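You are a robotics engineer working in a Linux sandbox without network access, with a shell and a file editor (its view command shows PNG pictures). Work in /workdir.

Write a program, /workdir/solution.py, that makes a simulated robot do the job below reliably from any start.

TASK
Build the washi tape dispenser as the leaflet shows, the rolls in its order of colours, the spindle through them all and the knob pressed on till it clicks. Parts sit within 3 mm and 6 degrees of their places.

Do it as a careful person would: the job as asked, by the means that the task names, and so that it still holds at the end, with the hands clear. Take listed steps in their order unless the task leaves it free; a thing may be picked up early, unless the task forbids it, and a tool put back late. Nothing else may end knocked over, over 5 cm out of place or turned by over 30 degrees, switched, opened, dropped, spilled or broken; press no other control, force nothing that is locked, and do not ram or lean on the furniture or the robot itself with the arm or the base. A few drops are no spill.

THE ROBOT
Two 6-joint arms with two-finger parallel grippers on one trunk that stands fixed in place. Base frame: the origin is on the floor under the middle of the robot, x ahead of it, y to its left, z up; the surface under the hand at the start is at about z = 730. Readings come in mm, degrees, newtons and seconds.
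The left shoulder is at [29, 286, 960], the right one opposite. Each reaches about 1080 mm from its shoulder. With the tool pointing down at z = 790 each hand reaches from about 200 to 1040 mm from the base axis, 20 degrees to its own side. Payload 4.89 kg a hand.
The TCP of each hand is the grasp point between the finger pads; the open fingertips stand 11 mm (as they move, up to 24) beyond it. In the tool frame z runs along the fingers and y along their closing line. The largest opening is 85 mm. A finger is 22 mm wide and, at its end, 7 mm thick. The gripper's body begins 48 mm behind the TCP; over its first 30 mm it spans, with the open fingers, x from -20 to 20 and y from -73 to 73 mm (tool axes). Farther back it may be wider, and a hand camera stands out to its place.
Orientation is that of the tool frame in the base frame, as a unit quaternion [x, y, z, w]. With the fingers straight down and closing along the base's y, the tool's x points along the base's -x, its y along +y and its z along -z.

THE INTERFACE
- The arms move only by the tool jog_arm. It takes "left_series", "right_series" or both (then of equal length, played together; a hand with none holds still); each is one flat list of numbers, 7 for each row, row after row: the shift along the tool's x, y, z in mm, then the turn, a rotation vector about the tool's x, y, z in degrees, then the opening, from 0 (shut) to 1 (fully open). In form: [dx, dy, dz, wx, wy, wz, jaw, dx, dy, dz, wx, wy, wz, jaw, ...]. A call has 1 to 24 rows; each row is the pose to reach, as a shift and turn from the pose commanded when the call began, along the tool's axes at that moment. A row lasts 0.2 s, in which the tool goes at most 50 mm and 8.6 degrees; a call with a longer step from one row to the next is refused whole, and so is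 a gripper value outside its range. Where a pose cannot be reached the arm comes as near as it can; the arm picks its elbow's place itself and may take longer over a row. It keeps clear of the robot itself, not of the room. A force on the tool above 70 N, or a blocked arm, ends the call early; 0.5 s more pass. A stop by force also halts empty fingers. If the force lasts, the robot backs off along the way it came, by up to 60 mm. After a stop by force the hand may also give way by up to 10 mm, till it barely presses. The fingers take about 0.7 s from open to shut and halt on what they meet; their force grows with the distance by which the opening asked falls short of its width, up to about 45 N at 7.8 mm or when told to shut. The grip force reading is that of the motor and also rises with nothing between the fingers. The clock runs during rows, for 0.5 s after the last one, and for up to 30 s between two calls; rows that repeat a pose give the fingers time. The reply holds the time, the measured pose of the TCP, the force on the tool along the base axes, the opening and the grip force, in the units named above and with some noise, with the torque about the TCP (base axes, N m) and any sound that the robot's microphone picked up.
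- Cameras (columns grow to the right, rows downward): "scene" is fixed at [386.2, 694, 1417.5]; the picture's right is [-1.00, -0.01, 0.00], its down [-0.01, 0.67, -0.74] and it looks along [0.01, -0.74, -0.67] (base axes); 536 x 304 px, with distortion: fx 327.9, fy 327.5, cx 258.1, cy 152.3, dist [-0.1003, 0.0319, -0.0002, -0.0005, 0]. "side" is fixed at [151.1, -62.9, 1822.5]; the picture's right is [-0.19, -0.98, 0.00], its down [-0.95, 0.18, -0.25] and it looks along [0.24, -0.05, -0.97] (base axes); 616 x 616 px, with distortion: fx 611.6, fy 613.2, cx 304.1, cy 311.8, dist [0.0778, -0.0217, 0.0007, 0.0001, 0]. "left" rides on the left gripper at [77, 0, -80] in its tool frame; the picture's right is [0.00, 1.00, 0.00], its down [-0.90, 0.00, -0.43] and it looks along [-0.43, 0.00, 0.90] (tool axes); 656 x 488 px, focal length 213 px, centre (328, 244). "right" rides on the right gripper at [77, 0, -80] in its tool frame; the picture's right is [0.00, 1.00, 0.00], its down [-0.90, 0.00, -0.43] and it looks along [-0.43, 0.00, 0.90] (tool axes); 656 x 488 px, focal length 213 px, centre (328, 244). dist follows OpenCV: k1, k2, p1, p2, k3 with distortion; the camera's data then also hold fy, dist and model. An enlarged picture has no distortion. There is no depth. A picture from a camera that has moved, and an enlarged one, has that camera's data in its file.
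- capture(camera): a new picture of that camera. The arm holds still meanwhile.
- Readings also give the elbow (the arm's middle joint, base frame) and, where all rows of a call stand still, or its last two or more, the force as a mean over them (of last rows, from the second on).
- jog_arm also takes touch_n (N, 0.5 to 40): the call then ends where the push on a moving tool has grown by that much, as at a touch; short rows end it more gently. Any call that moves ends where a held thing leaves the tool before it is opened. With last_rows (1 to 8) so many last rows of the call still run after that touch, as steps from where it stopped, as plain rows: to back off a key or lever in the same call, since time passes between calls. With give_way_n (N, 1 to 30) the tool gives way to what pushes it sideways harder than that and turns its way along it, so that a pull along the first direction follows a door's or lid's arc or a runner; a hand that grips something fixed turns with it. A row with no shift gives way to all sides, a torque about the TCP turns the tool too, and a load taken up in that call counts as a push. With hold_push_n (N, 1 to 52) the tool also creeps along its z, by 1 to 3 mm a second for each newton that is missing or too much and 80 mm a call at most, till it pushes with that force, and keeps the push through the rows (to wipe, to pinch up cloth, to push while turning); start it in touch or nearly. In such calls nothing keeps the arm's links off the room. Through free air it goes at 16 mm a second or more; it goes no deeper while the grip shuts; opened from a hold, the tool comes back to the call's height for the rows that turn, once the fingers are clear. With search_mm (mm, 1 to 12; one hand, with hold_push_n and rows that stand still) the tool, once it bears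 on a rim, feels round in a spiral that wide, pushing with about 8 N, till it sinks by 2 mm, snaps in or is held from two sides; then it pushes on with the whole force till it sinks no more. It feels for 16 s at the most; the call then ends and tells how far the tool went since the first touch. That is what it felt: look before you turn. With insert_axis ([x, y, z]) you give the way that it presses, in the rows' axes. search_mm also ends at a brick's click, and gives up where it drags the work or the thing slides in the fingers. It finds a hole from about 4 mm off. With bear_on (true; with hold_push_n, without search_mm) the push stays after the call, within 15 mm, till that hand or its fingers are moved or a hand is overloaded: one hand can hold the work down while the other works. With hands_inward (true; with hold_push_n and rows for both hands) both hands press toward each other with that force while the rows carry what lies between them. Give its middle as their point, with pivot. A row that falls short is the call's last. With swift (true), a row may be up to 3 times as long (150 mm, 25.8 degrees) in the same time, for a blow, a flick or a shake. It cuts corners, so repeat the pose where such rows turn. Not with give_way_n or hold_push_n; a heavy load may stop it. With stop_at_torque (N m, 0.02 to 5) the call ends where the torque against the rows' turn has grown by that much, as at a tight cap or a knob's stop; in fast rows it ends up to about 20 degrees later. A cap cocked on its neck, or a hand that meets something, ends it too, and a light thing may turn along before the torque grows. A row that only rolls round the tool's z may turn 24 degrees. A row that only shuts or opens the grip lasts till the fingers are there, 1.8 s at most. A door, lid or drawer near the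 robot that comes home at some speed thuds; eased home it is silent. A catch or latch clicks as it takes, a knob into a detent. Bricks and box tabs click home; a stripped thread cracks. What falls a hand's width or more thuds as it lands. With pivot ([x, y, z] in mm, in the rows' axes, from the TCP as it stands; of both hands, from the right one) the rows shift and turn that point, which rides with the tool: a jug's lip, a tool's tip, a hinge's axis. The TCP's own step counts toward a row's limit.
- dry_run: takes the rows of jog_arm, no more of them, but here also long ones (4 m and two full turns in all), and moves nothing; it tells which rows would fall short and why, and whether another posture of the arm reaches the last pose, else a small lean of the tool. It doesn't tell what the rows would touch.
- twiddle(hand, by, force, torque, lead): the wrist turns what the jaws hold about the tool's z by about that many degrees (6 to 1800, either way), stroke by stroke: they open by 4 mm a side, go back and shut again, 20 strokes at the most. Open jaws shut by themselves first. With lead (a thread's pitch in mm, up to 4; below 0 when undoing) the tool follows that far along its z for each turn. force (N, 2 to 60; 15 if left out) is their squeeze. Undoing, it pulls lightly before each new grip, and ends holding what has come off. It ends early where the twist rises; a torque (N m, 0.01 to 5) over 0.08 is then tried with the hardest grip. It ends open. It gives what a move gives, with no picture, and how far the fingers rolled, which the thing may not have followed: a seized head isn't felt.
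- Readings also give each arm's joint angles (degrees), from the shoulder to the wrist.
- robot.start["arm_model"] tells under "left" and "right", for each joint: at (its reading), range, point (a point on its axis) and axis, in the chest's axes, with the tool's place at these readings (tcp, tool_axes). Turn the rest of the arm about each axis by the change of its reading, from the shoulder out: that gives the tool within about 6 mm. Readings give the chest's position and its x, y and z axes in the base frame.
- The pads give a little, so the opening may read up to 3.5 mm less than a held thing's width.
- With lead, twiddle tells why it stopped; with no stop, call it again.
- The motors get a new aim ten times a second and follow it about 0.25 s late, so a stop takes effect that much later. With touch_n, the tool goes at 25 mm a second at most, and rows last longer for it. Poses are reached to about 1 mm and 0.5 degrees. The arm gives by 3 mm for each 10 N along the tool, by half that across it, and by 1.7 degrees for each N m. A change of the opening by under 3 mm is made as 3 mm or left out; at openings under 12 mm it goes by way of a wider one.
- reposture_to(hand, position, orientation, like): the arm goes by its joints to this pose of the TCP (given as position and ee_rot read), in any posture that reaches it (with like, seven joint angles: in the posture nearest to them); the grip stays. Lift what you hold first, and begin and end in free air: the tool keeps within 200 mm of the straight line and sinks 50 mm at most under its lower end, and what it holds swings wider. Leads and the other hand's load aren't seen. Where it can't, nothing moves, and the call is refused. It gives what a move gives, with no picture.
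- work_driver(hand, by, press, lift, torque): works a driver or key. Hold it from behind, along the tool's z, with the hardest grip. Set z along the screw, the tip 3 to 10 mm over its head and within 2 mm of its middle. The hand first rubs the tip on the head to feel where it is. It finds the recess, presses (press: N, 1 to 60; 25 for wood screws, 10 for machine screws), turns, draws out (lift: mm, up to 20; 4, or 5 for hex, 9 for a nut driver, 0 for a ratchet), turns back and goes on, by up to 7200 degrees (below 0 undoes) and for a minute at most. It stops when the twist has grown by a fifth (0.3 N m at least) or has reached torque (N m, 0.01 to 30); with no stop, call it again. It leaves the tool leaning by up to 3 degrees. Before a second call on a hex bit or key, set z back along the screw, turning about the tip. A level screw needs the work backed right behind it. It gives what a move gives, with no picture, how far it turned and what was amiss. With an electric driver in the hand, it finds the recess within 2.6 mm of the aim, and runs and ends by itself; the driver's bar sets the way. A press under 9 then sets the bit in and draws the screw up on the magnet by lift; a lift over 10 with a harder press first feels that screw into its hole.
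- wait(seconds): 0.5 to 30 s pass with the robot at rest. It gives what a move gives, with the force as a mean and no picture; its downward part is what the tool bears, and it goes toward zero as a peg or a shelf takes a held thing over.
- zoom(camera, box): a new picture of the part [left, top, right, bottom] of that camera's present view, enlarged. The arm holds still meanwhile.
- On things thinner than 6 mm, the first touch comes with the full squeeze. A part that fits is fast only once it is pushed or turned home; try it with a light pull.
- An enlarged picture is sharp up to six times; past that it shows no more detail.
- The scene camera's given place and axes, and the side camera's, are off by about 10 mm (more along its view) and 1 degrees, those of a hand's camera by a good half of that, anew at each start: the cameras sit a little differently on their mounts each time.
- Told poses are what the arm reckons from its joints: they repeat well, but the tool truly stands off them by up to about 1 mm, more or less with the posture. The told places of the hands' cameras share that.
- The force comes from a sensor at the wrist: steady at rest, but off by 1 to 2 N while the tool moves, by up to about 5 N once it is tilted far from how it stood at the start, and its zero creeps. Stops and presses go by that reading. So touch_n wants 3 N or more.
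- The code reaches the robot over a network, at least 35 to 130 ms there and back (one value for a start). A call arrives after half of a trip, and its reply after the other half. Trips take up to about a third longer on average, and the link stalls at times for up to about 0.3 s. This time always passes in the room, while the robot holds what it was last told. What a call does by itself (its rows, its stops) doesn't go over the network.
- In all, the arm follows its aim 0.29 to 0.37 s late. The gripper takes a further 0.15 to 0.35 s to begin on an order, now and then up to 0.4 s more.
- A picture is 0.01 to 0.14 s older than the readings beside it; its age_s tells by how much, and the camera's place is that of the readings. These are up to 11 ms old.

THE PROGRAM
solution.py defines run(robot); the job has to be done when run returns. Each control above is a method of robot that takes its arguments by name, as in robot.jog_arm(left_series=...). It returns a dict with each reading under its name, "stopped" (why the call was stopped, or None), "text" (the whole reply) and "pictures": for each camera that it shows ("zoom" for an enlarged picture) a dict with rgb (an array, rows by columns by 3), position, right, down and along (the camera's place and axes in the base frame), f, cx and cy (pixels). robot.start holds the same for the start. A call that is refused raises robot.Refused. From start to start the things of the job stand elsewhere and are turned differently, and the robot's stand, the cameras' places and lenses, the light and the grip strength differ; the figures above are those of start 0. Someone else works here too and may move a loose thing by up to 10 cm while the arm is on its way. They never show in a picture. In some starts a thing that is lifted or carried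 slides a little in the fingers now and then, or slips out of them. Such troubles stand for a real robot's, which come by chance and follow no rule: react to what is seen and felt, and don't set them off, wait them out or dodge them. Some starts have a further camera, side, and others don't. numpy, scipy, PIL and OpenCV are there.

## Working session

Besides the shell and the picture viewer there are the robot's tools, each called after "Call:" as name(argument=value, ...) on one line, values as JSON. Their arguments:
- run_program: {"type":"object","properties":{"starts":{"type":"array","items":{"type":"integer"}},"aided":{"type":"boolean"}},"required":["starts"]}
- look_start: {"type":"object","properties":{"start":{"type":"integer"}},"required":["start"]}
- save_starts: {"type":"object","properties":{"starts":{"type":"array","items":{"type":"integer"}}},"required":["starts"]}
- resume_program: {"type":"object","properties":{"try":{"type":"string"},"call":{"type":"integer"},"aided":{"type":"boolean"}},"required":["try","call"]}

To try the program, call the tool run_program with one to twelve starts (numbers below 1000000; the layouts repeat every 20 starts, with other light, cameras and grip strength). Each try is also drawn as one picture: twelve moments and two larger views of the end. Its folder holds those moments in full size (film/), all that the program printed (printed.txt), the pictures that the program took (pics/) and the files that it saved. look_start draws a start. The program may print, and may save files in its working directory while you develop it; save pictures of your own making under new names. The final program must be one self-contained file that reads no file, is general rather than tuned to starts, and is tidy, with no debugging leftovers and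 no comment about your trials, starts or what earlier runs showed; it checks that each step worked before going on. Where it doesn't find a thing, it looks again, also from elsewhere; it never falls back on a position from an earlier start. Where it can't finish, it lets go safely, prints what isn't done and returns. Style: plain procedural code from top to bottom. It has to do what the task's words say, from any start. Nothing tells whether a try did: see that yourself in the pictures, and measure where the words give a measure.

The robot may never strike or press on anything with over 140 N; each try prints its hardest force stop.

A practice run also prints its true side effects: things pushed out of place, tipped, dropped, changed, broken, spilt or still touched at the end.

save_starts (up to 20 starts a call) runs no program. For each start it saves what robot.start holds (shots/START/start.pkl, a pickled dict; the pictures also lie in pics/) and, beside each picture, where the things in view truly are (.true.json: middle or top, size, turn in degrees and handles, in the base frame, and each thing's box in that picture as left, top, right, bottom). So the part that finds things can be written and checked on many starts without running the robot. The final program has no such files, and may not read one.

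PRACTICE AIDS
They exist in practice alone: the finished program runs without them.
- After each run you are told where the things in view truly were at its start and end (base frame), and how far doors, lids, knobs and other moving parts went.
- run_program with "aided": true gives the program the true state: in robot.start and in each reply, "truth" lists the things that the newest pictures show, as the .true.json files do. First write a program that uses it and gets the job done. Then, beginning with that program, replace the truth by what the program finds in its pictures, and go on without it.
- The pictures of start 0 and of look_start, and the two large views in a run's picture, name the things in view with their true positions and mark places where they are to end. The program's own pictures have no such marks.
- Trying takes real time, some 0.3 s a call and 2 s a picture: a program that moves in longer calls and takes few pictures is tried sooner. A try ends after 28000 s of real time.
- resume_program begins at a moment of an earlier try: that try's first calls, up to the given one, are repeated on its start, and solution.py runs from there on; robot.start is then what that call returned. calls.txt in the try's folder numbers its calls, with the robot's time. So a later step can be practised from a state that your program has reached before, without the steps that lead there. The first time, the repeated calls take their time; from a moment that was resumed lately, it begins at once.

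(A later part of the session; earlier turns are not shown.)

```bash
cd /workdir/dev; cat p1_shapes.py p2_motion.py
```

```text
"""Builds the washi tape dispenser: cheeks, rolls, spindle, knob, back rail and front bar.

Lengths are mm and angles degrees. A pose is a 4 x 4 matrix in the robot's base frame.
Every part is found in the hand cameras' pictures by fitting a model of its shape.
"""
import itertools

import cv2
import numpy as np
from scipy.ndimage import gaussian_filter1d
from scipy.optimize import least_squares
from scipy.spatial.transform import Rotation

# ---------------------------------------------------------------- poses


def shift(x=0.0, y=0.0, z=0.0):
    pose = np.eye(4)
    pose[:3, 3] = x, y, z
    return pose


def twist(step):
    """The pose for a shift and a rotation vector."""
    pose = shift(*step[:3])
    pose[:3, :3] = Rotation.from_rotvec(step[3:], degrees=True).as_matrix()
    return pose


def untwist(pose):
    return np.r_[pose[:3, 3], Rotation.from_matrix(pose[:3, :3]).as_rotvec(degrees=True)]


def turn(axis, angle):
    return twist(np.eye(6)[3 + 'xyz'.index(axis)] * angle)


def inverse(pose):
    return np.linalg.inv(pose)


def carry(pose, points):
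    return np.asarray(points, float) @ pose[:3, :3].T + pose[:3, 3]


def placed(pose, point):
    """The same orientation at another point."""
    return shift(*(point - pose[:3, 3])) @ pose


def raised(pose, height):
    return shift(z=height) @ pose


def length(vectors):
    return np.linalg.norm(vectors, axis=-1)


def angle_between(a, b):
    return np.degrees(np.arctan2(length(np.cross(a, b)), np.dot(a, b)))


def swing(a, b):
    """The smallest turn that takes direction a to direction b."""
    axis = np.cross(a, b)
    return twist(np.r_[0, 0, 0, axis / max(length(axis), 1e-9) * angle_between(a, b)])


def heading(vector):
    return np.degrees(np.arctan2(vector[1], vector[0]))


def down(yaw=0.0, lean=0.0):
    """Fingers downward. At yaw 0 the camera is on the robot's side; a lean raises the camera."""
    return turn('z', yaw) @ turn('y', 180 + lean)


UP = np.array([0.0, 0.0, 1.0])

# ---------------------------------------------------------------- shapes

MAP_SCALE = 4
MAP_BORDER = 25


def ring(radius):
    angles = np.linspace(0, 2 * np.pi, 48, endpoint=False)
    return radius * np.c_[np.cos(angles), np.sin(angles)]


def box(u0, u1, v0, v1):
    return np.array([(u0, v0), (u1, v0), (u1, v1), (u0, v1)], float)


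def mirrored(half):
    """An outline from its right half, listed from the bottom up."""
    return np.vstack([half, np.array(half)[::-1] * [-1, 1]])


def prism(colour, axis, low, high, outline, *holes):
    """An anticlockwise outline with holes, drawn out along an axis, with a map of distances to it."""
    loops = [np.array(outline, float)] + [hole[::-1] for hole in holes]
    origin = loops[0].min(0) - MAP_BORDER
    width, height = ((np.ptp(loops[0], axis=0) + 2 * MAP_BORDER) * MAP_SCALE).astype(int)
    mask = np.zeros((height, width), np.uint8)
    for index, loop in enumerate(loops):
        cv2.fillPoly(mask, [np.round((loop - origin) * MAP_SCALE).astype(np.int32)], int(index == 0))
    distance = cv2.distanceTransform(1 - mask, cv2.DIST_L2, 5) - cv2.distanceTransform(mask, cv2.DIST_L2, 5)
    order = {'x': [1, 2, 0], 'y': [0, 2, 1], 'z': [0, 1, 2]}[axis]
    return dict(colour=colour, order=order, low=low, high=high, loops=loops, origin=origin, map=distance / MAP_SCALE)


def gap(prisms, points):
    """The distance of points from a solid, below zero inside; it is capped far from the solid."""
    nearest = np.full(points.shape[:-1], float(MAP_BORDER))
    for piece in prisms:
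        u, v, w = (points[..., index] for index in piece['order'])
        rows, columns = piece['map'].shape
        across = piece['map'][((v - piece['origin'][1]) * MAP_SCALE + 0.5).clip(0, rows - 1).astype(int),
                              ((u - piece['origin'][0]) * MAP_SCALE + 0.5).clip(0, columns - 1).astype(int)]
        nearest = np.minimum(nearest, np.maximum(across, np.maximum(piece['low'] - w, w - piece['high'])))
    return nearest


def spread(low, high, spacing):
    count = max(1, round((high - low) / spacing))
    return low + (np.arange(count) + 0.5) * (high - low) / count


def solid(spacing, *prisms):
    """A shape made of prisms, with samples on its edges and on its faces.

    An edge sample is a point, the edge's direction and the normals of the two faces that meet there.
    A face sample is a point and its normal. Each sample has the colour of its prism.
    """
    edges, faces, edge_colours, face_colours = [], [], [], []
    for piece in prisms:
        low, high, own_edges, own_faces = piece['low'], piece['high'], [], []
        for loop in piece['loops']:
            sides = np.roll(loop, -1, 0) - loop
            along = np.c_[sides / length(sides)[:, None], np.zeros(len(loop))]
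            outward = np.cross(along, UP)
            for i, corner in enumerate(loop):
                for w in spread(low, high, spacing):
                    own_edges.append([(*corner, w), UP, outward[i - 1], outward[i]])
                for s in spread(0, length(sides[i]), spacing):
                    point = corner + s * along[i, :2]
                    own_edges += [[(*point, low), along[i], outward[i], -UP], [(*point, high), along[i], outward[i], UP]]
                    own_faces += [[(*point, w), outward[i]] for w in spread(low, high, spacing)]
        (u0, v0), (u1, v1) = piece['loops'][0].min(0), piece['loops'][0].max(0)
        for point in itertools.product(spread(u0, u1, spacing), spread(v0, v1, spacing)):
            if piece['map'][tuple(((point - piece['origin']) * MAP_SCALE).astype(int)[::-1])] < -0.6:
                own_faces += [[(*point, low), -UP], [(*point, high), UP]]
        back = np.argsort(piece['order'])
        edges.append(np.array(own_edges)[..., back])
        faces.append(np.array(own_faces).reshape(-1, 2, 3)[..., back])
        edge_colours += [piece['colour']] * len(own_edges)
        face_colours += [piece['colour']] * len(own_faces)
    edges, faces = np.vstack(edges), np.vstack(faces)
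    point, _, first, second = edges.transpose(1, 0, 2)
    bare_edges = gap(prisms, point + 0.6 * (first + second)) > 0
    bare_faces = gap(prisms, faces[:, 0] + 0.8 * faces[:, 1]) > 0
    seam = (gap(prisms, point + 0.7 * (first - second)) < 0) & (np.abs((first * second).sum(1)) < 0.1)
    return dict(prisms=list(prisms), radius=length(point).max(), edges=edges[bare_edges], faces=faces[bare_faces],
                seam=seam[bare_edges], edge_colours=np.array(edge_colours)[bare_edges],
                face_colours=np.array(face_colours)[bare_faces])


def roll_shape(colour):
    return solid(2.5, prism(colour, 'z', -7.5, 7.5, ring(21.5), ring(16.9)),
                 prism('wood', 'z', -7.5, 7.5, ring(16.9), ring(15.4)))


def bar_shape(colour):
    return solid(3, prism(colour, 'z', -6, 6, mirrored([(8, -87.5), (8, -82.5), (5, -82.5), (5, 82.5), (8, 82.5), (8, 87.5)])))


MAT_Z, TABLE_Z = 738.0, 730.0
MAT_CENTRE, MAT_HALF = np.array([20.0, 0.0]), np.array([160.0, 400.0])
AXIS_HEIGHT, SLOT_Y, POCKET_PITCH, NOTCH_X, BAR_HEIGHT = 40.5, 76.5, 19.1, 33.0, 53.0
ROLLS = ('pink', 'orange', 'yellow', 'green', 'teal', 'blue', 'purple')

SHAPES = {colour: roll_shape(colour) for colour in ROLLS}
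SHAPES['rail'], SHAPES['bar'] = bar_shape('brown'), bar_shape('gold')
SHAPES['knob'] = solid(2.5, prism('red', 'z', -8, 8, ring(17)))
SHAPES['spindle'] = solid(4, prism('red', 'z', -93, -78.4, ring(17)), prism('wood', 'z', -78.4, 81.5, ring(12)),
                          prism('wood', 'z', 81.5, 92.6, ring(6)))
SHAPES['cheek'] = solid(3, prism('white', 'y', -4, 4, mirrored(
    [(26, 0), (28, 2), (28, 10), (44, 10), (44, 50), (39.7, 50), (38.5, 48.8), (38.5, 40), (27.5, 40), (27.5, 48.8),
     (26.3, 50), (20, 50), (12, 57)]) - [0, 33.5], ring(13)))
SHAPES['base'] = solid(
    4, prism('wood', 'z', 0, 17.2, mirrored([(44, -98), (48.2, -96.2), (50, -92), (50, 92), (48.2, 96.2), (44, 98)]),
             box(-28.5, 28.5, -81, -72), box(-28.5, 28.5, 72, 81)),
    prism('wood', 'y', -68, 68, mirrored([(22.3, 15), (22.3, 28), (19.6, 28), (4.2, 17.2)])),
    *[prism('wood', 'y', y - 1.2, y + 1.2, box(-19, 19, 16, 26.7)) for y in POCKET_PITCH * np.arange(-3.5, 4)])
SHAPES['blocks'] = solid(4, *[
    prism('wood', 'z', 0, 9, (np.array([(51, 74), (59, 74), (59, 108), (25, 108), (25, 100), (51, 100)]) * [x, y])[::x * y])
    for x in (-1, 1) for y in (-1, 1)])
SHAPES['board'] = solid(4, *SHAPES['base']['prisms'], *SHAPES['blocks']['prisms'])

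FINGER = [prism('black', 'x', -11, 11, [(0, -75), (34, -75), (34, -46), (15, -22), (7, -8), (7, 0), (0, 0)]),
          prism('black', 'x', -20, 20, [(0, -75), (30, -75), (30, -46), (6, -46)])]
PALM = solid(14, prism('black', 'x', -20, 20, box(-73, 73, -78, -42)), prism('black', 'z', -300, -78, box(-45, 45, -45, 45)),
             prism('black', 'y', -22, 22, [(45, -112), (106, -112), (106, -92), (96, -71), (45, -71)]))
FINGER_POINTS = solid(7, *FINGER)['edges'][:, 0]


def tip_reach(width):
    """How far the fingertips stand beyond the TCP at an opening."""
    return np.interp(width, [0, 20, 43, 60, 85], [24, 23.7, 22, 19, 11])


def finger_poses(width):
    return [turn('z', yaw) @ shift(0, width / 2, tip_reach(width)) for yaw in (0, 180)]


def hand_points(width):
    return np.vstack([PALM['edges'][:, 0]] + [carry(pose, FINGER_POINTS) for pose in finger_poses(width)])


# ---------------------------------------------------------------- what is known

SIDE = {'left': 1, 'right': -1}
OTHER = {'left': 'right', 'right': 'left'}
ORDER = ('left cheek', 'right cheek', *ROLLS, 'spindle', 'knob', 'rail', 'bar')
SLACK = 14.0                                # how much wider than a part the fingers come down
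COMPLIANCE = np.array([0.15, 0.15, 0.3])    # mm that a hand gives for each newton, along the tool's axes

robot = None      # the interface
reading = {}      # the newest readings
aim = {}          # hand -> the pose last commanded
opening = {}      # hand -> the opening last commanded
mount = {}        # hand -> the correction of its camera's place
load = {}         # hand -> (name, pose in the tool frame) of the part that it holds
where = {}        # name -> pose of a part at rest; also 'board' and 'base'
mistaken = []     # names and poses that a second look did not bear out
failed = {}       # name -> closing directions of the grasps that failed on it
unloaded = {}     # hand -> its force reading before it touched anything
begun = set()     # the parts that have been put into the dispenser
done = set()      # the parts that have been seen in their places


class Trouble(Exception):
    """A step did not go as planned; the job is taken up again after a new look."""


def shape_of(name):
    return SHAPES[name.split()[-1]]


def tool(hand):
    pose = shift(*reading[hand + '_position'])
    pose[:3, :3] = Rotation.from_quat(reading[hand + '_ee_rot']).as_matrix()
    return pose


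def force(hand):
    return np.array(reading[hand + '_wrist_force'], float)


def on_board(x=0.0, y=0.0, z=0.0):
    return carry(where['board'], [x, y, z])


WALL_Y = -610.0
FIXTURES = (SHAPES['blocks']['prisms']
            + [prism('wood', 'z', 0, 12, box(x - 10, x + 10, 196, 244)) for x in (-75, 5)]
            + [prism('wood', 'z', 0, 12, box(116, 144, y - 6, y + 6)) for y in (-40, 60)]
            + [prism('wood', 'z', 0, 7, box(78, 152, y - 3, y + 3)) for y in (195, 295)])


def floor_height(points):
    """The height of the mat or the table under points."""
    local = carry(inverse(where['board']), points)
    return np.where((np.abs(local[..., :2] - MAT_CENTRE) < MAT_HALF + 1).all(-1), MAT_Z, TABLE_Z)


def clearance(points, ignore=()):
    """For each set of points, the least distance to the leaflet, the wall, the board's fittings and the parts."""
    local = carry(inverse(where['board']), points)
    x, y, z = local[..., 0], local[..., 1], local[..., 2]
    leaflet = np.maximum.reduce([195 + 0.36 * z - x, np.abs(y) - 275, z - 265])
    room = np.minimum.reduce([leaflet, y - WALL_Y, gap(FIXTURES, local)])
    for name, pose in where.items():
        if name != 'board' and name not in ignore:
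            near = length(points - pose[:3, 3]) < shape_of(name)['radius'] + MAP_BORDER
            room[near] = np.minimum(room[near], gap(shape_of(name)['prisms'], carry(inverse(pose), points[near])))
    return room.min(-1)


# ---------------------------------------------------------------- moving


def rows_for(hand, poses):
    rows = [np.r_[untwist(inverse(aim[hand]) @ pose), opening[hand] / 85] for pose in poses]
    return {hand + '_series': [float(value) for value in np.ravel(rows)]}


def play(paths, **options):
    """One call of the arms, with a list of poses for each hand that moves. Tells whether they got to the end."""
    series = {key: rows for hand in paths for key, rows in rows_for(hand, paths[hand]).items()}
    reading.update(robot.jog_arm(**series, **options))
    arrived = not reading['stopped'] and 'out of reach' not in reading['text']
    for hand, poses in paths.items():
        aim[hand] = poses[-1] if arrived else placed(poses[0], tool(hand)[:3, 3]) if 'touch_n' in options else tool(hand)
    for hand, (name, grip) in list(load.items()):
        if reading[hand + '_width'] < opening[hand] + 1.2:
            del load[hand]
            where[name] = shift(*(tool(hand) @ grip)[:2, 3], MAT_Z)
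            raise Trouble('the %s slipped out of the fingers' % name)
    return arrived


def jog(hand, poses, **options):
    return all(play({hand: poses[first:first + 20]}, **options) for first in range(0, len(poses), 20))


def between(start, goal, count):
    """Poses from start to goal: the tool's axis swings the short way while the tool spins about it."""
    tilt = untwist(swing(start[:3, 2], goal[:3, 2]))
    spin = untwist(inverse(twist(tilt) @ start) @ goal)[5]
    return [placed(twist(tilt * t) @ start @ turn('z', spin * t), start[:3, 3] * (1 - t) + goal[:3, 3] * t)
            for t in np.arange(1, count + 1) / count]


def line(start, goal, stride=40.0):
    step = untwist(inverse(start) @ goal)
    return between(start, goal, int(max(length(step[:3]) / stride, length(step[3:]) / 7)) + 1)


def move(hand, goal, stride=40.0):
    """Moves straight through free air."""
    if not jog(hand, line(aim[hand], goal, stride)):
        raise Trouble('the %s arm was stopped' % hand)


def feel(hand, goal, touch=4.0, stride=4.0):
    """Moves straight until something is touched. Gives the way that was left."""
    if jog(hand, line(aim[hand], goal, stride), touch_n=touch):
        return 0.0
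    return length(goal[:3, 3] - tool(hand)[:3, 3])


def settle(hand, goal):
    """Moves a short way and takes out what the arm's friction leaves over."""
    jog(hand, line(aim[hand], goal, 10) + [goal] * 2)
    for _ in range(3):
        error = untwist(inverse(tool(hand)) @ goal)
        if length(error[:3]) < 0.35 and length(error[3:]) < 0.4:
            break
        aim[hand] = tool(hand)
        jog(hand, [goal] * 2)


def set_jaws(hand, width):
    opening[hand] = width
    play({hand: [aim[hand]]})
    return reading[hand + '_width']


def wrist_offset(hand, pose):
    """The level vector from the arm's first axis to its wrist."""
    return carry(pose, [0, 0, -242])[:2] - [60, 420 * SIDE[hand]]


def arm_plane(hand, pose):
    """The turn of the upright plane in which the arm bends, and how far out in it the wrist is."""
    offset = wrist_offset(hand, pose)
    radius = max(length(offset), 135)
    return turn('z', heading(offset) + SIDE[hand] * np.degrees(np.arcsin(134 / radius))), np.sqrt(radius ** 2 - 134 ** 2)


def wrist_turn(hand, pose):
    """The angle of the arm's last joint."""
    return heading(np.cross(arm_plane(hand, pose)[0][:3, 1], pose[:3, 2]) @ pose[:3, :3])


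def wall_room(hand, pose):
    """How far the end of the forearm stays from the wall."""
    plane, out = arm_plane(hand, pose)
    end = carry(plane, [out - 100 * abs(pose[2, 2]), 0, 0]) + [60, 420 * SIDE[hand], MAT_Z]
    return carry(inverse(where['board']), end)[1] - WALL_Y - 65


def awkwardness(hand, pose):
    """A cost that grows near the wall, near either shoulder, and near the limits of reach and of the last joint."""
    radius, turned = length(wrist_offset(hand, pose)), abs(wrist_turn(hand, pose))
    excess = [320 - radius, 2 * (280 - radius), radius - 870, 2 * (radius - 910), turned - 120, 5 * (turned - 160),
              2 * (400 - length(wrist_offset(OTHER[hand], pose))), 25 - wall_room(hand, pose)]
    return np.maximum(excess, 0).sum()


def effort(hand, pose):
    return awkwardness(hand, pose) + 0.08 * abs(wrist_turn(hand, pose) - wrist_turn(hand, aim[hand]))


def reachable(hand, poses):
    if min(wall_room(hand, pose) for pose in poses) < min(0, wall_room(hand, aim[hand]) - 1):
        return False
    picks = np.unique(np.linspace(0, len(poses) - 1, 24).round().astype(int))
    return 'fall short' not in robot.dry_run(**rows_for(hand, [poses[i] for i in picks]))['text']


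def swept_points(hand, poses):
    points = hand_points(max(opening[hand], reading[hand + '_width']))
    if hand in load:
        name, grip = load[hand]
        points = np.vstack([points, carry(grip, shape_of(name)['edges'][::9, 0])])
    return np.array([carry(pose, points) for pose in poses])


def crossing(hand, start, goal):
    """A level path that keeps away from the arm's own axis and turns the last joint evenly."""
    least = min(330, length(wrist_offset(hand, start)), length(wrist_offset(hand, goal)))
    count = len(line(start, goal))
    while True:
        poses = []
        turns = np.linspace(wrist_turn(hand, start), wrist_turn(hand, goal), count + 1)[1:]
        for pose, turned in zip(between(start, goal, count), turns):
            offset = wrist_offset(hand, pose)
            pose = shift(*offset * max(0, least / length(offset) - 1)) @ pose
            poses.append(pose @ turn('z', wrist_turn(hand, pose) - turned))
        steps = np.array([untwist(inverse(a) @ b) for a, b in zip([start] + poses, poses)])
        if length(steps[:, :3]).max() < 45 and length(steps[:, 3:]).max() < 8.4:
            return poses
        count += 1 + count // 5


def travel(hand, goal, then=()):
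    """Goes up, across and down to a pose, as low as is safe. Where it can't, it stays and says so."""
    start = aim[hand]
    for height in max(start[2, 3], goal[2, 3]) + np.array([0, 20, 40, 70, 110, 170, 260]):
        above_start, above_goal = raised(start, height - start[2, 3]), raised(goal, height - goal[2, 3])
        across = crossing(hand, above_start, above_goal)
        points = swept_points(hand, across)
        if points[..., 2].min() > MAT_Z + 24 and clearance(points).min() > 10:
            path = line(start, above_start) * bool(height > start[2, 3] + 1) + across
            path += line(above_goal, goal, 25) * bool(height > goal[2, 3] + 1)
            if not reachable(hand, path + list(then)):
                return False
            if not jog(hand, path):
                raise Trouble('the %s arm was stopped on its way' % hand)
            return True
    return False


def go(hand, goal, then=()):
    if not travel(hand, goal, then):
        raise Trouble('the %s arm found no way' % hand)


def park(hand):
    x, y, _ = on_board(-110, 360 * SIDE[hand])
    rest = shift(max(x, 420), y, 930) @ down()
    if length(aim[hand][:3, 3] - rest[:3, 3]) > 5:
        go(hand, rest)


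def make_room(hand):
    if OTHER[hand] not in load:
        park(OTHER[hand])
```

```bash
cd /workdir/dev; cat p3_camera.py p4_fit.py p5_board.py
```

```text
# ---------------------------------------------------------------- pictures

FRAME = np.array([656, 488])
MAT_COLOUR = np.array([82.0, 127.0, 113.0])
COLOURS = {  # red, green and blue in full light; then windows: hue, its half width, least and most saturation, least value
    'mat': [(0, 0, 0), (161, 11, 0.12, 0.48, 0.15)],
    'white': [(0, 0, 0), (0, 190, -1, 0.14, 0.3)],
    'wood': [(0.80, 0.70, 0.53), (37, 13, 0.16, 0.52, 0.15)],
    'brown': [(0, 0, 0), (17, 12, 0.17, 0.6, 0.12)],
    'gold': [(0.95, 0.82, 0.40), (48, 13, 0.3, 1.1, 0.15), (70, 26, 0.1, 0.6, 0.85)],
    'red': [(0.90, 0.51, 0.49), (2, 13, 0.28, 0.8, 0.2)],
    'pink': [(0.92, 0.69, 0.67), (3, 18, 0.12, 0.42, 0.3)],
    'orange': [(0.90, 0.57, 0.33), (25, 10, 0.44, 1.1, 0.25)],
    'yellow': [(0.92, 0.79, 0.33), (48, 10, 0.46, 1.1, 0.25)],
    'green': [(0.60, 0.80, 0.56), (104, 28, 0.18, 0.8, 0.2)],
    'teal': [(0, 0, 0), (180, 11, 0.42, 1.1, 0.15)],
    'blue': [(0.41, 0.57, 0.80), (215, 18, 0.27, 1.1, 0.2)],
    'purple': [(0.71, 0.63, 0.87), (262, 26, 0.15, 0.8, 0.2)]}
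LENS_CENTRE = np.array([77.0, 0.0, -80.0])
lens = {}         # hand -> its camera's pose in the tool frame, focal length and picture centre


def camera_pose(picture):
    u, _, vt = np.linalg.svd(np.array([picture['right'], picture['down'], picture['along']]).T)
    pose = shift(*picture['position'])
    pose[:3, :3] = u @ vt
    return pose


def project(view, points):
    local = (points - view['pose'][:3, 3]) @ view['pose'][:3, :3]
    return local[..., :2] / np.maximum(local[..., 2:], 1) * view['f'] + view['centre']


def balanced(view):
    """Adds the picture's colours as they would be in plain light, judged by the green of the mat."""
    image = cv2.GaussianBlur(view['rgb'].astype(np.float32), (0, 0), 0.7)
    pixels = image[::4, ::4].reshape(-1, 3) + 1
    tints = np.log(pixels[:, [0, 2]] / pixels[:, [1]])
    centre = np.log(MAT_COLOUR[[0, 2]] / MAT_COLOUR[1])
    colour = MAT_COLOUR
    for radius in (0.25, 0.15, 0.1, 0.07):
        green = (length(tints - centre) < radius) & (pixels[:, 1] > 50)
        if green.mean() > 0.005:
            centre, colour = np.median(tints[green], 0), np.median(pixels[green], 0)
    view['image'] = image * (MAT_COLOUR / colour / 255).astype(np.float32)
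    burnt = image > np.maximum(0.94 * np.percentile(pixels, 99.8, axis=0), 205)
    view['burnt'] = burnt & ~burnt.all(2, keepdims=True)
    view['likeness'] = {}
    return view


def likeness(view, colour):
    """A picture that is 1 where a pixel has the colour and falls to 0 where it has not; overexposure is allowed for."""
    if colour not in view['likeness']:
        lit, *windows = COLOURS[colour]
        restored = np.maximum(view['image'], view['burnt'] * np.float32(lit))
        hue, saturation, value = cv2.split(cv2.cvtColor(restored, cv2.COLOR_RGB2HSV))
        margins = [np.minimum.reduce([(width - np.abs((hue - middle + 180) % 360 - 180)) / 6, (saturation - low) / 0.06,
                                      (high - saturation) / 0.08, (value - dark) / 0.1])
                   for middle, width, low, high, dark in windows]
        view['likeness'][colour] = np.clip(np.max(margins, 0) + 0.5, 0, 1)
    return view['likeness'][colour]


def sample(image, pixels):
    grid = pixels.reshape(len(pixels), -1, 2).astype(np.float32)
    return cv2.remap(image, grid, None, cv2.INTER_LINEAR).reshape(pixels.shape[:-1] + image.shape[2:])


def photo(hand, points=None):
    """A picture of a hand's camera, enlarged on the given points."""
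    if points is None:
        picture = robot.capture(camera=hand)['pictures'][hand]
        lens[hand] = dict(pose=inverse(tool(hand)) @ camera_pose(picture), f=picture['f'],
                          centre=np.array([picture['cx'], picture['cy']]))
    else:
        pixels = project(dict(lens[hand], pose=tool(hand) @ lens[hand]['pose'] @ mount[hand]), points)
        low, high = pixels.min(0).clip(0, FRAME), pixels.max(0).clip(0, FRAME)
        size = FRAME * np.clip(((high - low) / FRAME).max(), 0.18, 1)
        corner = ((low + high - size) / 2).clip(0, FRAME - size)
        picture = robot.zoom(camera=hand, box=[int(v) for v in np.r_[corner, corner + size].round()])['pictures']['zoom']
    told = camera_pose(picture)
    view = dict(rgb=picture['rgb'], told=told, pose=told @ mount[hand], f=picture['f'], hand=hand, tool=tool(hand),
                centre=np.array([picture['cx'], picture['cy']]) - 0.5, width=reading[hand + '_width'])
    return balanced(view)


def around(point, radius, height=0.0):
    return point + np.array(list(itertools.product((-radius, radius), (-radius, radius), (-height, height))))


def view_from_above(hand, point, height, yaws=(0, 45, -45, 90, -90)):
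    """Brings a hand's camera as nearly over a point as the arm and the leaflet allow. Tells whether it could."""
    outward = point - [60, 420 * SIDE[hand], point[2]]
    options = []
    for yaw, aside in itertools.product(yaws, np.arange(-5, 6) * 0.1 * height):
        eye = point + UP * height + aside * outward / length(outward)
        pose = shift(*eye) @ down(yaw) @ shift(0.15 * height) @ shift(*-LENS_CENTRE)
        x, _, z = carry(inverse(pose), point) - LENS_CENTRE
        if -0.5 < x / z < 0.2 and clearance(swept_points(hand, [pose]))[0] > 12:
            options.append((abs(aside) + 2 * effort(hand, pose), pose))
    return any(travel(hand, pose) for _, pose in sorted(options, key=lambda option: option[0])[:8])


# ---------------------------------------------------------------- fitting shapes to pictures

RAY_STEPS = np.r_[1:12:1.0, 12:40:2.0, 40:150:4.0]


def in_sight(view, points, blockers):
    """Which points lie in the picture with nothing between them and the camera."""
    pixels = project(view, points)
    seen = ((pixels > 4) & (pixels < np.array(view['rgb'].shape[1::-1]) - 5)).all(1)
    rays = view['pose'][:3, 3] - points
    steps = points[:, None] + rays[:, None] * np.minimum(RAY_STEPS / length(rays)[:, None], 0.9)[..., None]
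    fingers = [(FINGER, view['tool'] @ pose, 85, 1.0) for pose in finger_poses(view['width'])]
    solids = [(shape['prisms'], pose, shape['radius'], -0.1) for shape, pose in blockers]
    for prisms, pose, radius, margin in fingers + [(PALM['prisms'][:1], view['tool'], 110, 0)] + solids:
        near = (length(steps - pose[:3, 3]) < radius) & seen[:, None]
        seen[np.nonzero(near)[0][gap(prisms, carry(inverse(pose), steps[near])) < margin]] = False
    return seen


def thinned(mask, most):
    index = np.flatnonzero(mask)
    return index[np.random.default_rng(0).permutation(len(index))[:most]]


def seen_edges(view, shape, pose, blockers):
    """The edge samples in sight, and which of them outline a patch of one colour."""
    point = carry(pose, shape['edges'][:, 0])
    first, second = (shape['edges'][:, i] @ pose[:3, :3].T for i in (2, 3))
    sight = view['pose'][:3, 3] - point
    facing_first, facing_second = (first * sight).sum(1) > 0, (second * sight).sum(1) > 0
    outline = np.where(shape['seam'], facing_second, facing_first != facing_second)
    crease = facing_first & facing_second & ((first * second).sum(1) < 0.85)
    index = thinned(outline | crease, 700)
    index = index[in_sight(view, (point + 0.4 * (first + second))[index], blockers + [(shape, pose)])]
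    return index, outline[index]


def edge_lines(view, shape, pose, index):
    """For edge samples: the pixel, the outward normal in the picture and the pixels to a millimetre."""
    edges = shape['edges'][index]
    point = carry(pose, edges[:, 0])
    pixel = project(view, point)
    along = project(view, point + edges[:, 1] @ pose[:3, :3].T) - pixel
    normal = along[:, ::-1] * [1, -1] / (length(along)[:, None] + 1e-9)
    outward = np.where(shape['seam'][index, None], edges[:, 2], edges[:, 2] + edges[:, 3])
    normal *= np.sign(((project(view, point + outward @ pose[:3, :3].T) - pixel) * normal).sum(1))[:, None]
    return pixel, normal, view['f'] / carry(inverse(view['pose']), point)[:, 2].clip(20)


def profiles(image, pixel, normal, offsets):
    lines = pixel[:, None] + offsets[..., None] * normal[:, None]
    return sum(sample(image, lines + k * normal[:, None, ::-1] * [1, -1]) for k in (-1.5, 0, 1.5)) / 3


def edge_offsets(view, shape, pose, index, reach, by_colour):
    """Searches across each edge sample for the edge in the picture. Gives the offset in mm and its strength."""
    pixel, normal, scale = edge_lines(view, shape, pose, index)
    step = max(0.4 / np.median(scale), reach / 14)
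    blur = max(1.0 / np.median(scale), 0.9 * by_colour) / step
    count = int(reach / step + 2.5 * blur) + 1
    offsets = np.arange(-count, count + 1) * step
    if by_colour:
        level = np.zeros((len(index), len(offsets)))
        for colour in set(shape['edge_colours'][index]):
            own = shape['edge_colours'][index] == colour
            level[own] = profiles(likeness(view, colour), pixel[own], normal[own], offsets * scale[own, None])
        strength = (-2.5 * blur * gaussian_filter1d(level, blur, axis=1, order=1, mode='nearest')).clip(0)
    else:
        level = np.sqrt(profiles(view['image'], pixel, normal, offsets * scale[:, None]))
        strength = length(2.5 * blur * gaussian_filter1d(level, blur, axis=1, order=1, mode='nearest'))
        strength = strength / (strength + 0.06)
    before, middle, after = strength[:, :-2], strength[:, 1:-1], strength[:, 2:]
    peaks = middle * (middle > before) * (middle >= after) * np.exp(-(offsets[1:-1] / reach) ** 2)
    best = np.arange(len(index)), peaks.argmax(1)
    bend = np.minimum(before[best] - 2 * middle[best] + after[best], -1e-9)
    found = offsets[1:-1][best[1]] + step * (0.5 * (before[best] - after[best]) / bend).clip(-0.5, 0.5)
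    return found, middle[best] * (peaks[best] > 0), normal, scale


def fit(views, shape, guess, doubt, reaches, blockers=(), frame=None):
    """Moves a shape from a guess onto its edges in the pictures.

    doubt is how far it may be off along and about the axes of frame (its own, if left out).
    reaches are the search widths, round by round; the wide rounds go by colour, the narrow ones by contrast.
    """
    frame = placed(guess if frame is None else frame, guess[:3, 3])
    doubt, change, sights = np.maximum(doubt, 1e-3), np.zeros(6), None

    def posed(step):
        return frame @ twist(step) @ inverse(frame) @ guess

    for count, reach in enumerate(reaches):
        pose, by_colour = posed(change), reach > 1.5
        if count % 2 == 0:
            sights = [seen_edges(view, shape, pose, list(blockers)) for view in views]
        slopes, offsets, weights = [], [], []
        for view, (index, outline) in zip(views, sights):
            index = index[outline] if by_colour else index
            if len(index) > 5:
                found, strength, normal, scale = edge_offsets(view, shape, pose, index, reach, by_colour)
                moved = [project(view, carry(posed(change + 0.1 * unit), shape['edges'][index, 0]))
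                         for unit in np.r_[np.zeros((1, 6)), np.eye(6)]]
                slopes.append(((np.array(moved[1:]) - moved[0]) * normal).sum(2).T / scale[:, None] / 0.1)
                offsets.append(found)
                weights.append(strength ** 2)
        if not slopes:
            break
        slopes, offsets, weights, step = np.vstack(slopes), np.hstack(offsets), np.hstack(weights), np.zeros(6)
        for tolerance in reach * np.array([1, 0.6, 0.35, 0.25, 0.2]):
            weight = weights / (1 + ((offsets - slopes @ step) / tolerance) ** 2) ** 2 / (1.0 if by_colour else 0.5) ** 2 / 4
            step = np.linalg.solve(slopes.T * weight @ slopes + np.diag(doubt ** -2.0),
                                   slopes.T @ (weight * offsets) - change / doubt ** 2)
        change += step
    return posed(change)


def face_pixels(view, shape, pose, blockers):
    """The pixels and colours of the face samples in sight."""
    point, normal = carry(pose, shape['faces'][:, 0]), shape['faces'][:, 1] @ pose[:3, :3].T
    sight = view['pose'][:3, 3] - point
    index = thinned((normal * sight).sum(1) > 0.2 * length(sight), 400)
    index = index[in_sight(view, (point + 0.5 * normal)[index], list(blockers) + [(shape, pose)])]
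    return project(view, point[index]), shape['face_colours'][index]


def agreement(view, shape, pose, blockers=()):
    """How well a pose matches a picture, from 0 to 1: the share of right colours times that of edges found."""
    pixels, colours = face_pixels(view, shape, pose, blockers)
    index, outline = seen_edges(view, shape, pose, list(blockers))
    if len(pixels) < 10 or outline.sum() < 10:
        return 0.0
    painted = sum(sample(likeness(view, colour), pixels[colours == colour]).sum() for colour in set(colours)) / len(pixels)
    found, strength, _, scale = edge_offsets(view, shape, pose, index[outline], 1.2, False)
    edged = np.mean((2 * strength).clip(0, 1) * np.exp(-(found / np.maximum(0.8, 1.2 / scale)) ** 2))
    return painted * edged


# ---------------------------------------------------------------- the board and the cameras


def on_plane(view, pixels, height):
    """Where the lines of sight through pixels meet a level plane."""
    rays = np.c_[(pixels - view['centre']) / view['f'], np.ones(len(pixels))] @ view['pose'][:3, :3].T
    return view['pose'][:3, 3] + rays * (height - view['pose'][2, 3]) / rays[:, 2:]


def from_above(view, image, xs, ys, height):
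    """The picture redrawn on a level plane, with x down the rows and y along them, and where it is valid."""
    points = np.dstack([*np.meshgrid(xs, ys, indexing='ij'), np.full((len(xs), len(ys)), height)])
    pixels = project(view, points).astype(np.float32)
    valid = ((pixels > 0) & (pixels < np.array(image.shape[1::-1]) - 1)).all(-1)
    return sample(image, pixels), valid & (carry(inverse(view['pose']), points)[..., 2] > 1)


def stencil(outlines, yaw, cell, size):
    """Outlines drawn filled around the middle of a square, as from_above would show them."""
    mask = np.zeros((size, size), np.uint8)
    for outline in outlines:
        points = np.array(outline) @ turn('z', yaw)[:2, :2].T
        cv2.fillConvexPoly(mask, np.round((points[:, ::-1] / cell + size // 2) * 16).astype(np.int32), 1, shift=4)
    return mask.astype(np.float32)


def find_board(views):
    """The pose of the board, roughly, from the outline of its mat and the wooden base on it."""
    cell = 5.0
    xs, ys = np.arange(0, 1300, cell), np.arange(-900, 900, cell)
    mat, table, wood = (np.max([np.multiply(*from_above(view, likeness(view, colour), xs, ys, height)) for view in views], 0)
                        for colour, height in (('mat', MAT_Z), ('white', MAT_Z), ('wood', MAT_Z + 17)))
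    (x0, y0), (x1, y1) = MAT_CENTRE - MAT_HALF, MAT_CENTRE + MAT_HALF
    best = 0, None
    for yaw in range(-24, 25, 3):
        inside, wider, base = (stencil([outline], yaw, cell, 211) for outline in (
            box(x0, x1, y0, y1), box(x0 - 30, x1 + 30, y0 - 30, y1 + 30), box(-52, 52, -100, 100)))
        score = sum(cv2.filter2D(image, -1, mask, borderType=cv2.BORDER_CONSTANT) for image, mask in (
            (mat - table * (1 - mat), 2 * inside - wider), (wood - mat, 4 * base))) / inside.sum()
        row, column = np.unravel_index(score.argmax(), score.shape)
        if score.max() > best[0]:
            best = score.max(), shift(xs[row], ys[column], MAT_Z) @ turn('z', yaw)
    return best[1] if best[0] > 0.55 else None


def grid_marks(view, board):
    """Points on the mat's printed lines with the lines' normals, and the pixels where the picture shows them."""
    nodes = np.array(list(itertools.product(range(-110, 151, 20), range(-230, 231, 20), [0])), float)
    points = np.vstack([nodes + [0, 10, 0], nodes + [10, 0, 0]])
    normals = np.repeat([[1.0, 0, 0], [0, 1.0, 0]], len(nodes), 0)
    offsets = np.arange(-7, 7.01, 0.2)
    lines = points[:, None] + offsets[:, None] * normals[:, None]
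    strips = [project(view, carry(board, lines + k * np.cross(normals, UP)[:, None])) for k in (-4, -2, 0, 2, 4)]
    level = sum(sample(view['image'], strip).mean(-1) for strip in strips) / 5
    ridge = (gaussian_filter1d(level, 2, axis=1) - gaussian_filter1d(level, 7, axis=1))[:, 10:-10]
    green = np.mean([sample(likeness(view, 'mat'), strip).mean(1) for strip in strips], 0) > 0.85
    near = length(carry(board, points) - view['pose'][:3, 3]) < 1.6 * view['f']
    good = green & near & (ridge.max(1) > 0.008)
    seen = points + offsets[10:-10][ridge.argmax(1), None] * normals
    return points[good], normals[good], project(view, carry(board, seen[good]))


def solve_mount(views, boards):
    """How a hand's camera truly sits, and where the board is, from the mat's grid in several pictures."""
    marks = [grid_marks(view, board) for view, board in zip(views, boards)]

    def posed(values):
        return shift(*values[:2]) @ where['board'] @ turn('z', values[2]), twist(values[3:])

    def misfit(values):
        board, correction = posed(values)
        errors = [((carry(inverse(board), on_plane(dict(view, pose=view['told'] @ correction), pixels, MAT_Z)) - points)
                   * normals).sum(1) for view, (points, normals, pixels) in zip(views, marks)]
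        return np.hstack(errors + [0.02 * values[3:6], 0.3 * values[6:]])

    values = least_squares(misfit, np.zeros(9), loss='soft_l1', f_scale=1.0).x
    values = least_squares(misfit, values, loss='cauchy', f_scale=0.4).x
    errors = np.abs(misfit(values))
    return *posed(values), len(errors) > 150 and np.median(errors) < 0.5


def board_in(view):
    """The board's pose as one picture shows it through a camera that is not yet corrected."""
    poses = [fit([view], SHAPES['board'], where['board'] @ shift(x, y), [20, 20, 8, 0.4, 0.4, 4], [20, 12, 6, 3, 1.5, 1.2, 1])
             for x, y in ((0, 0), (8, 8), (8, -8), (-8, 8), (-8, -8))]
    return max(poses, key=lambda pose: agreement(view, SHAPES['board'], pose))


def calibrate(hand):
    """Finds how a hand's camera sits, and with it the board's exact place."""
    make_room(hand)
    views, boards = [], []
    for height in (200, 240):
        for y, yaw in ((120 * SIDE[hand], 0), (0, 90 * SIDE[hand]), (-120 * SIDE[hand], 0), (0, -90 * SIDE[hand])):
            if view_from_above(hand, on_board(-10, y), height, [yaw]):
                views.append(photo(hand))
                boards.append(board_in(views[-1]))
        if len(views) > 2:
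            board, correction, fitted = solve_mount(views, boards)
            print('cal', hand, len(views), fitted, untwist(board).round(1), untwist(correction).round(1))  # DBG
            if fitted:
                where['board'], mount[hand] = board, correction
                return
    raise Trouble('the %s camera does not show the mat clearly' % hand)


def get_bearings():
    """Finds the board from high up, then corrects both hand cameras on its mat."""
    for hand in SIDE:
        aim[hand], opening[hand], mount[hand] = tool(hand), 85, np.eye(4)
        move(hand, raised(aim[hand], max(0, 1090 - aim[hand][2, 3])))
    views = []
    for x, y in ((400, 250), (600, 200), (450, 380)):
        for hand in sorted(SIDE, key=lambda hand: SIDE[hand] * aim[hand][1, 3]):
            move(hand, shift(x, y * SIDE[hand], 1170) @ down(0, -15))
        views += [photo(hand) for hand in SIDE]
        board = find_board(views)
        if board is not None:
            where['board'] = where['base'] = board
            for hand in ('right', 'left'):
                calibrate(hand)
            where['base'] = where['board']
            return
    raise Trouble('the board is nowhere to be seen')
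```

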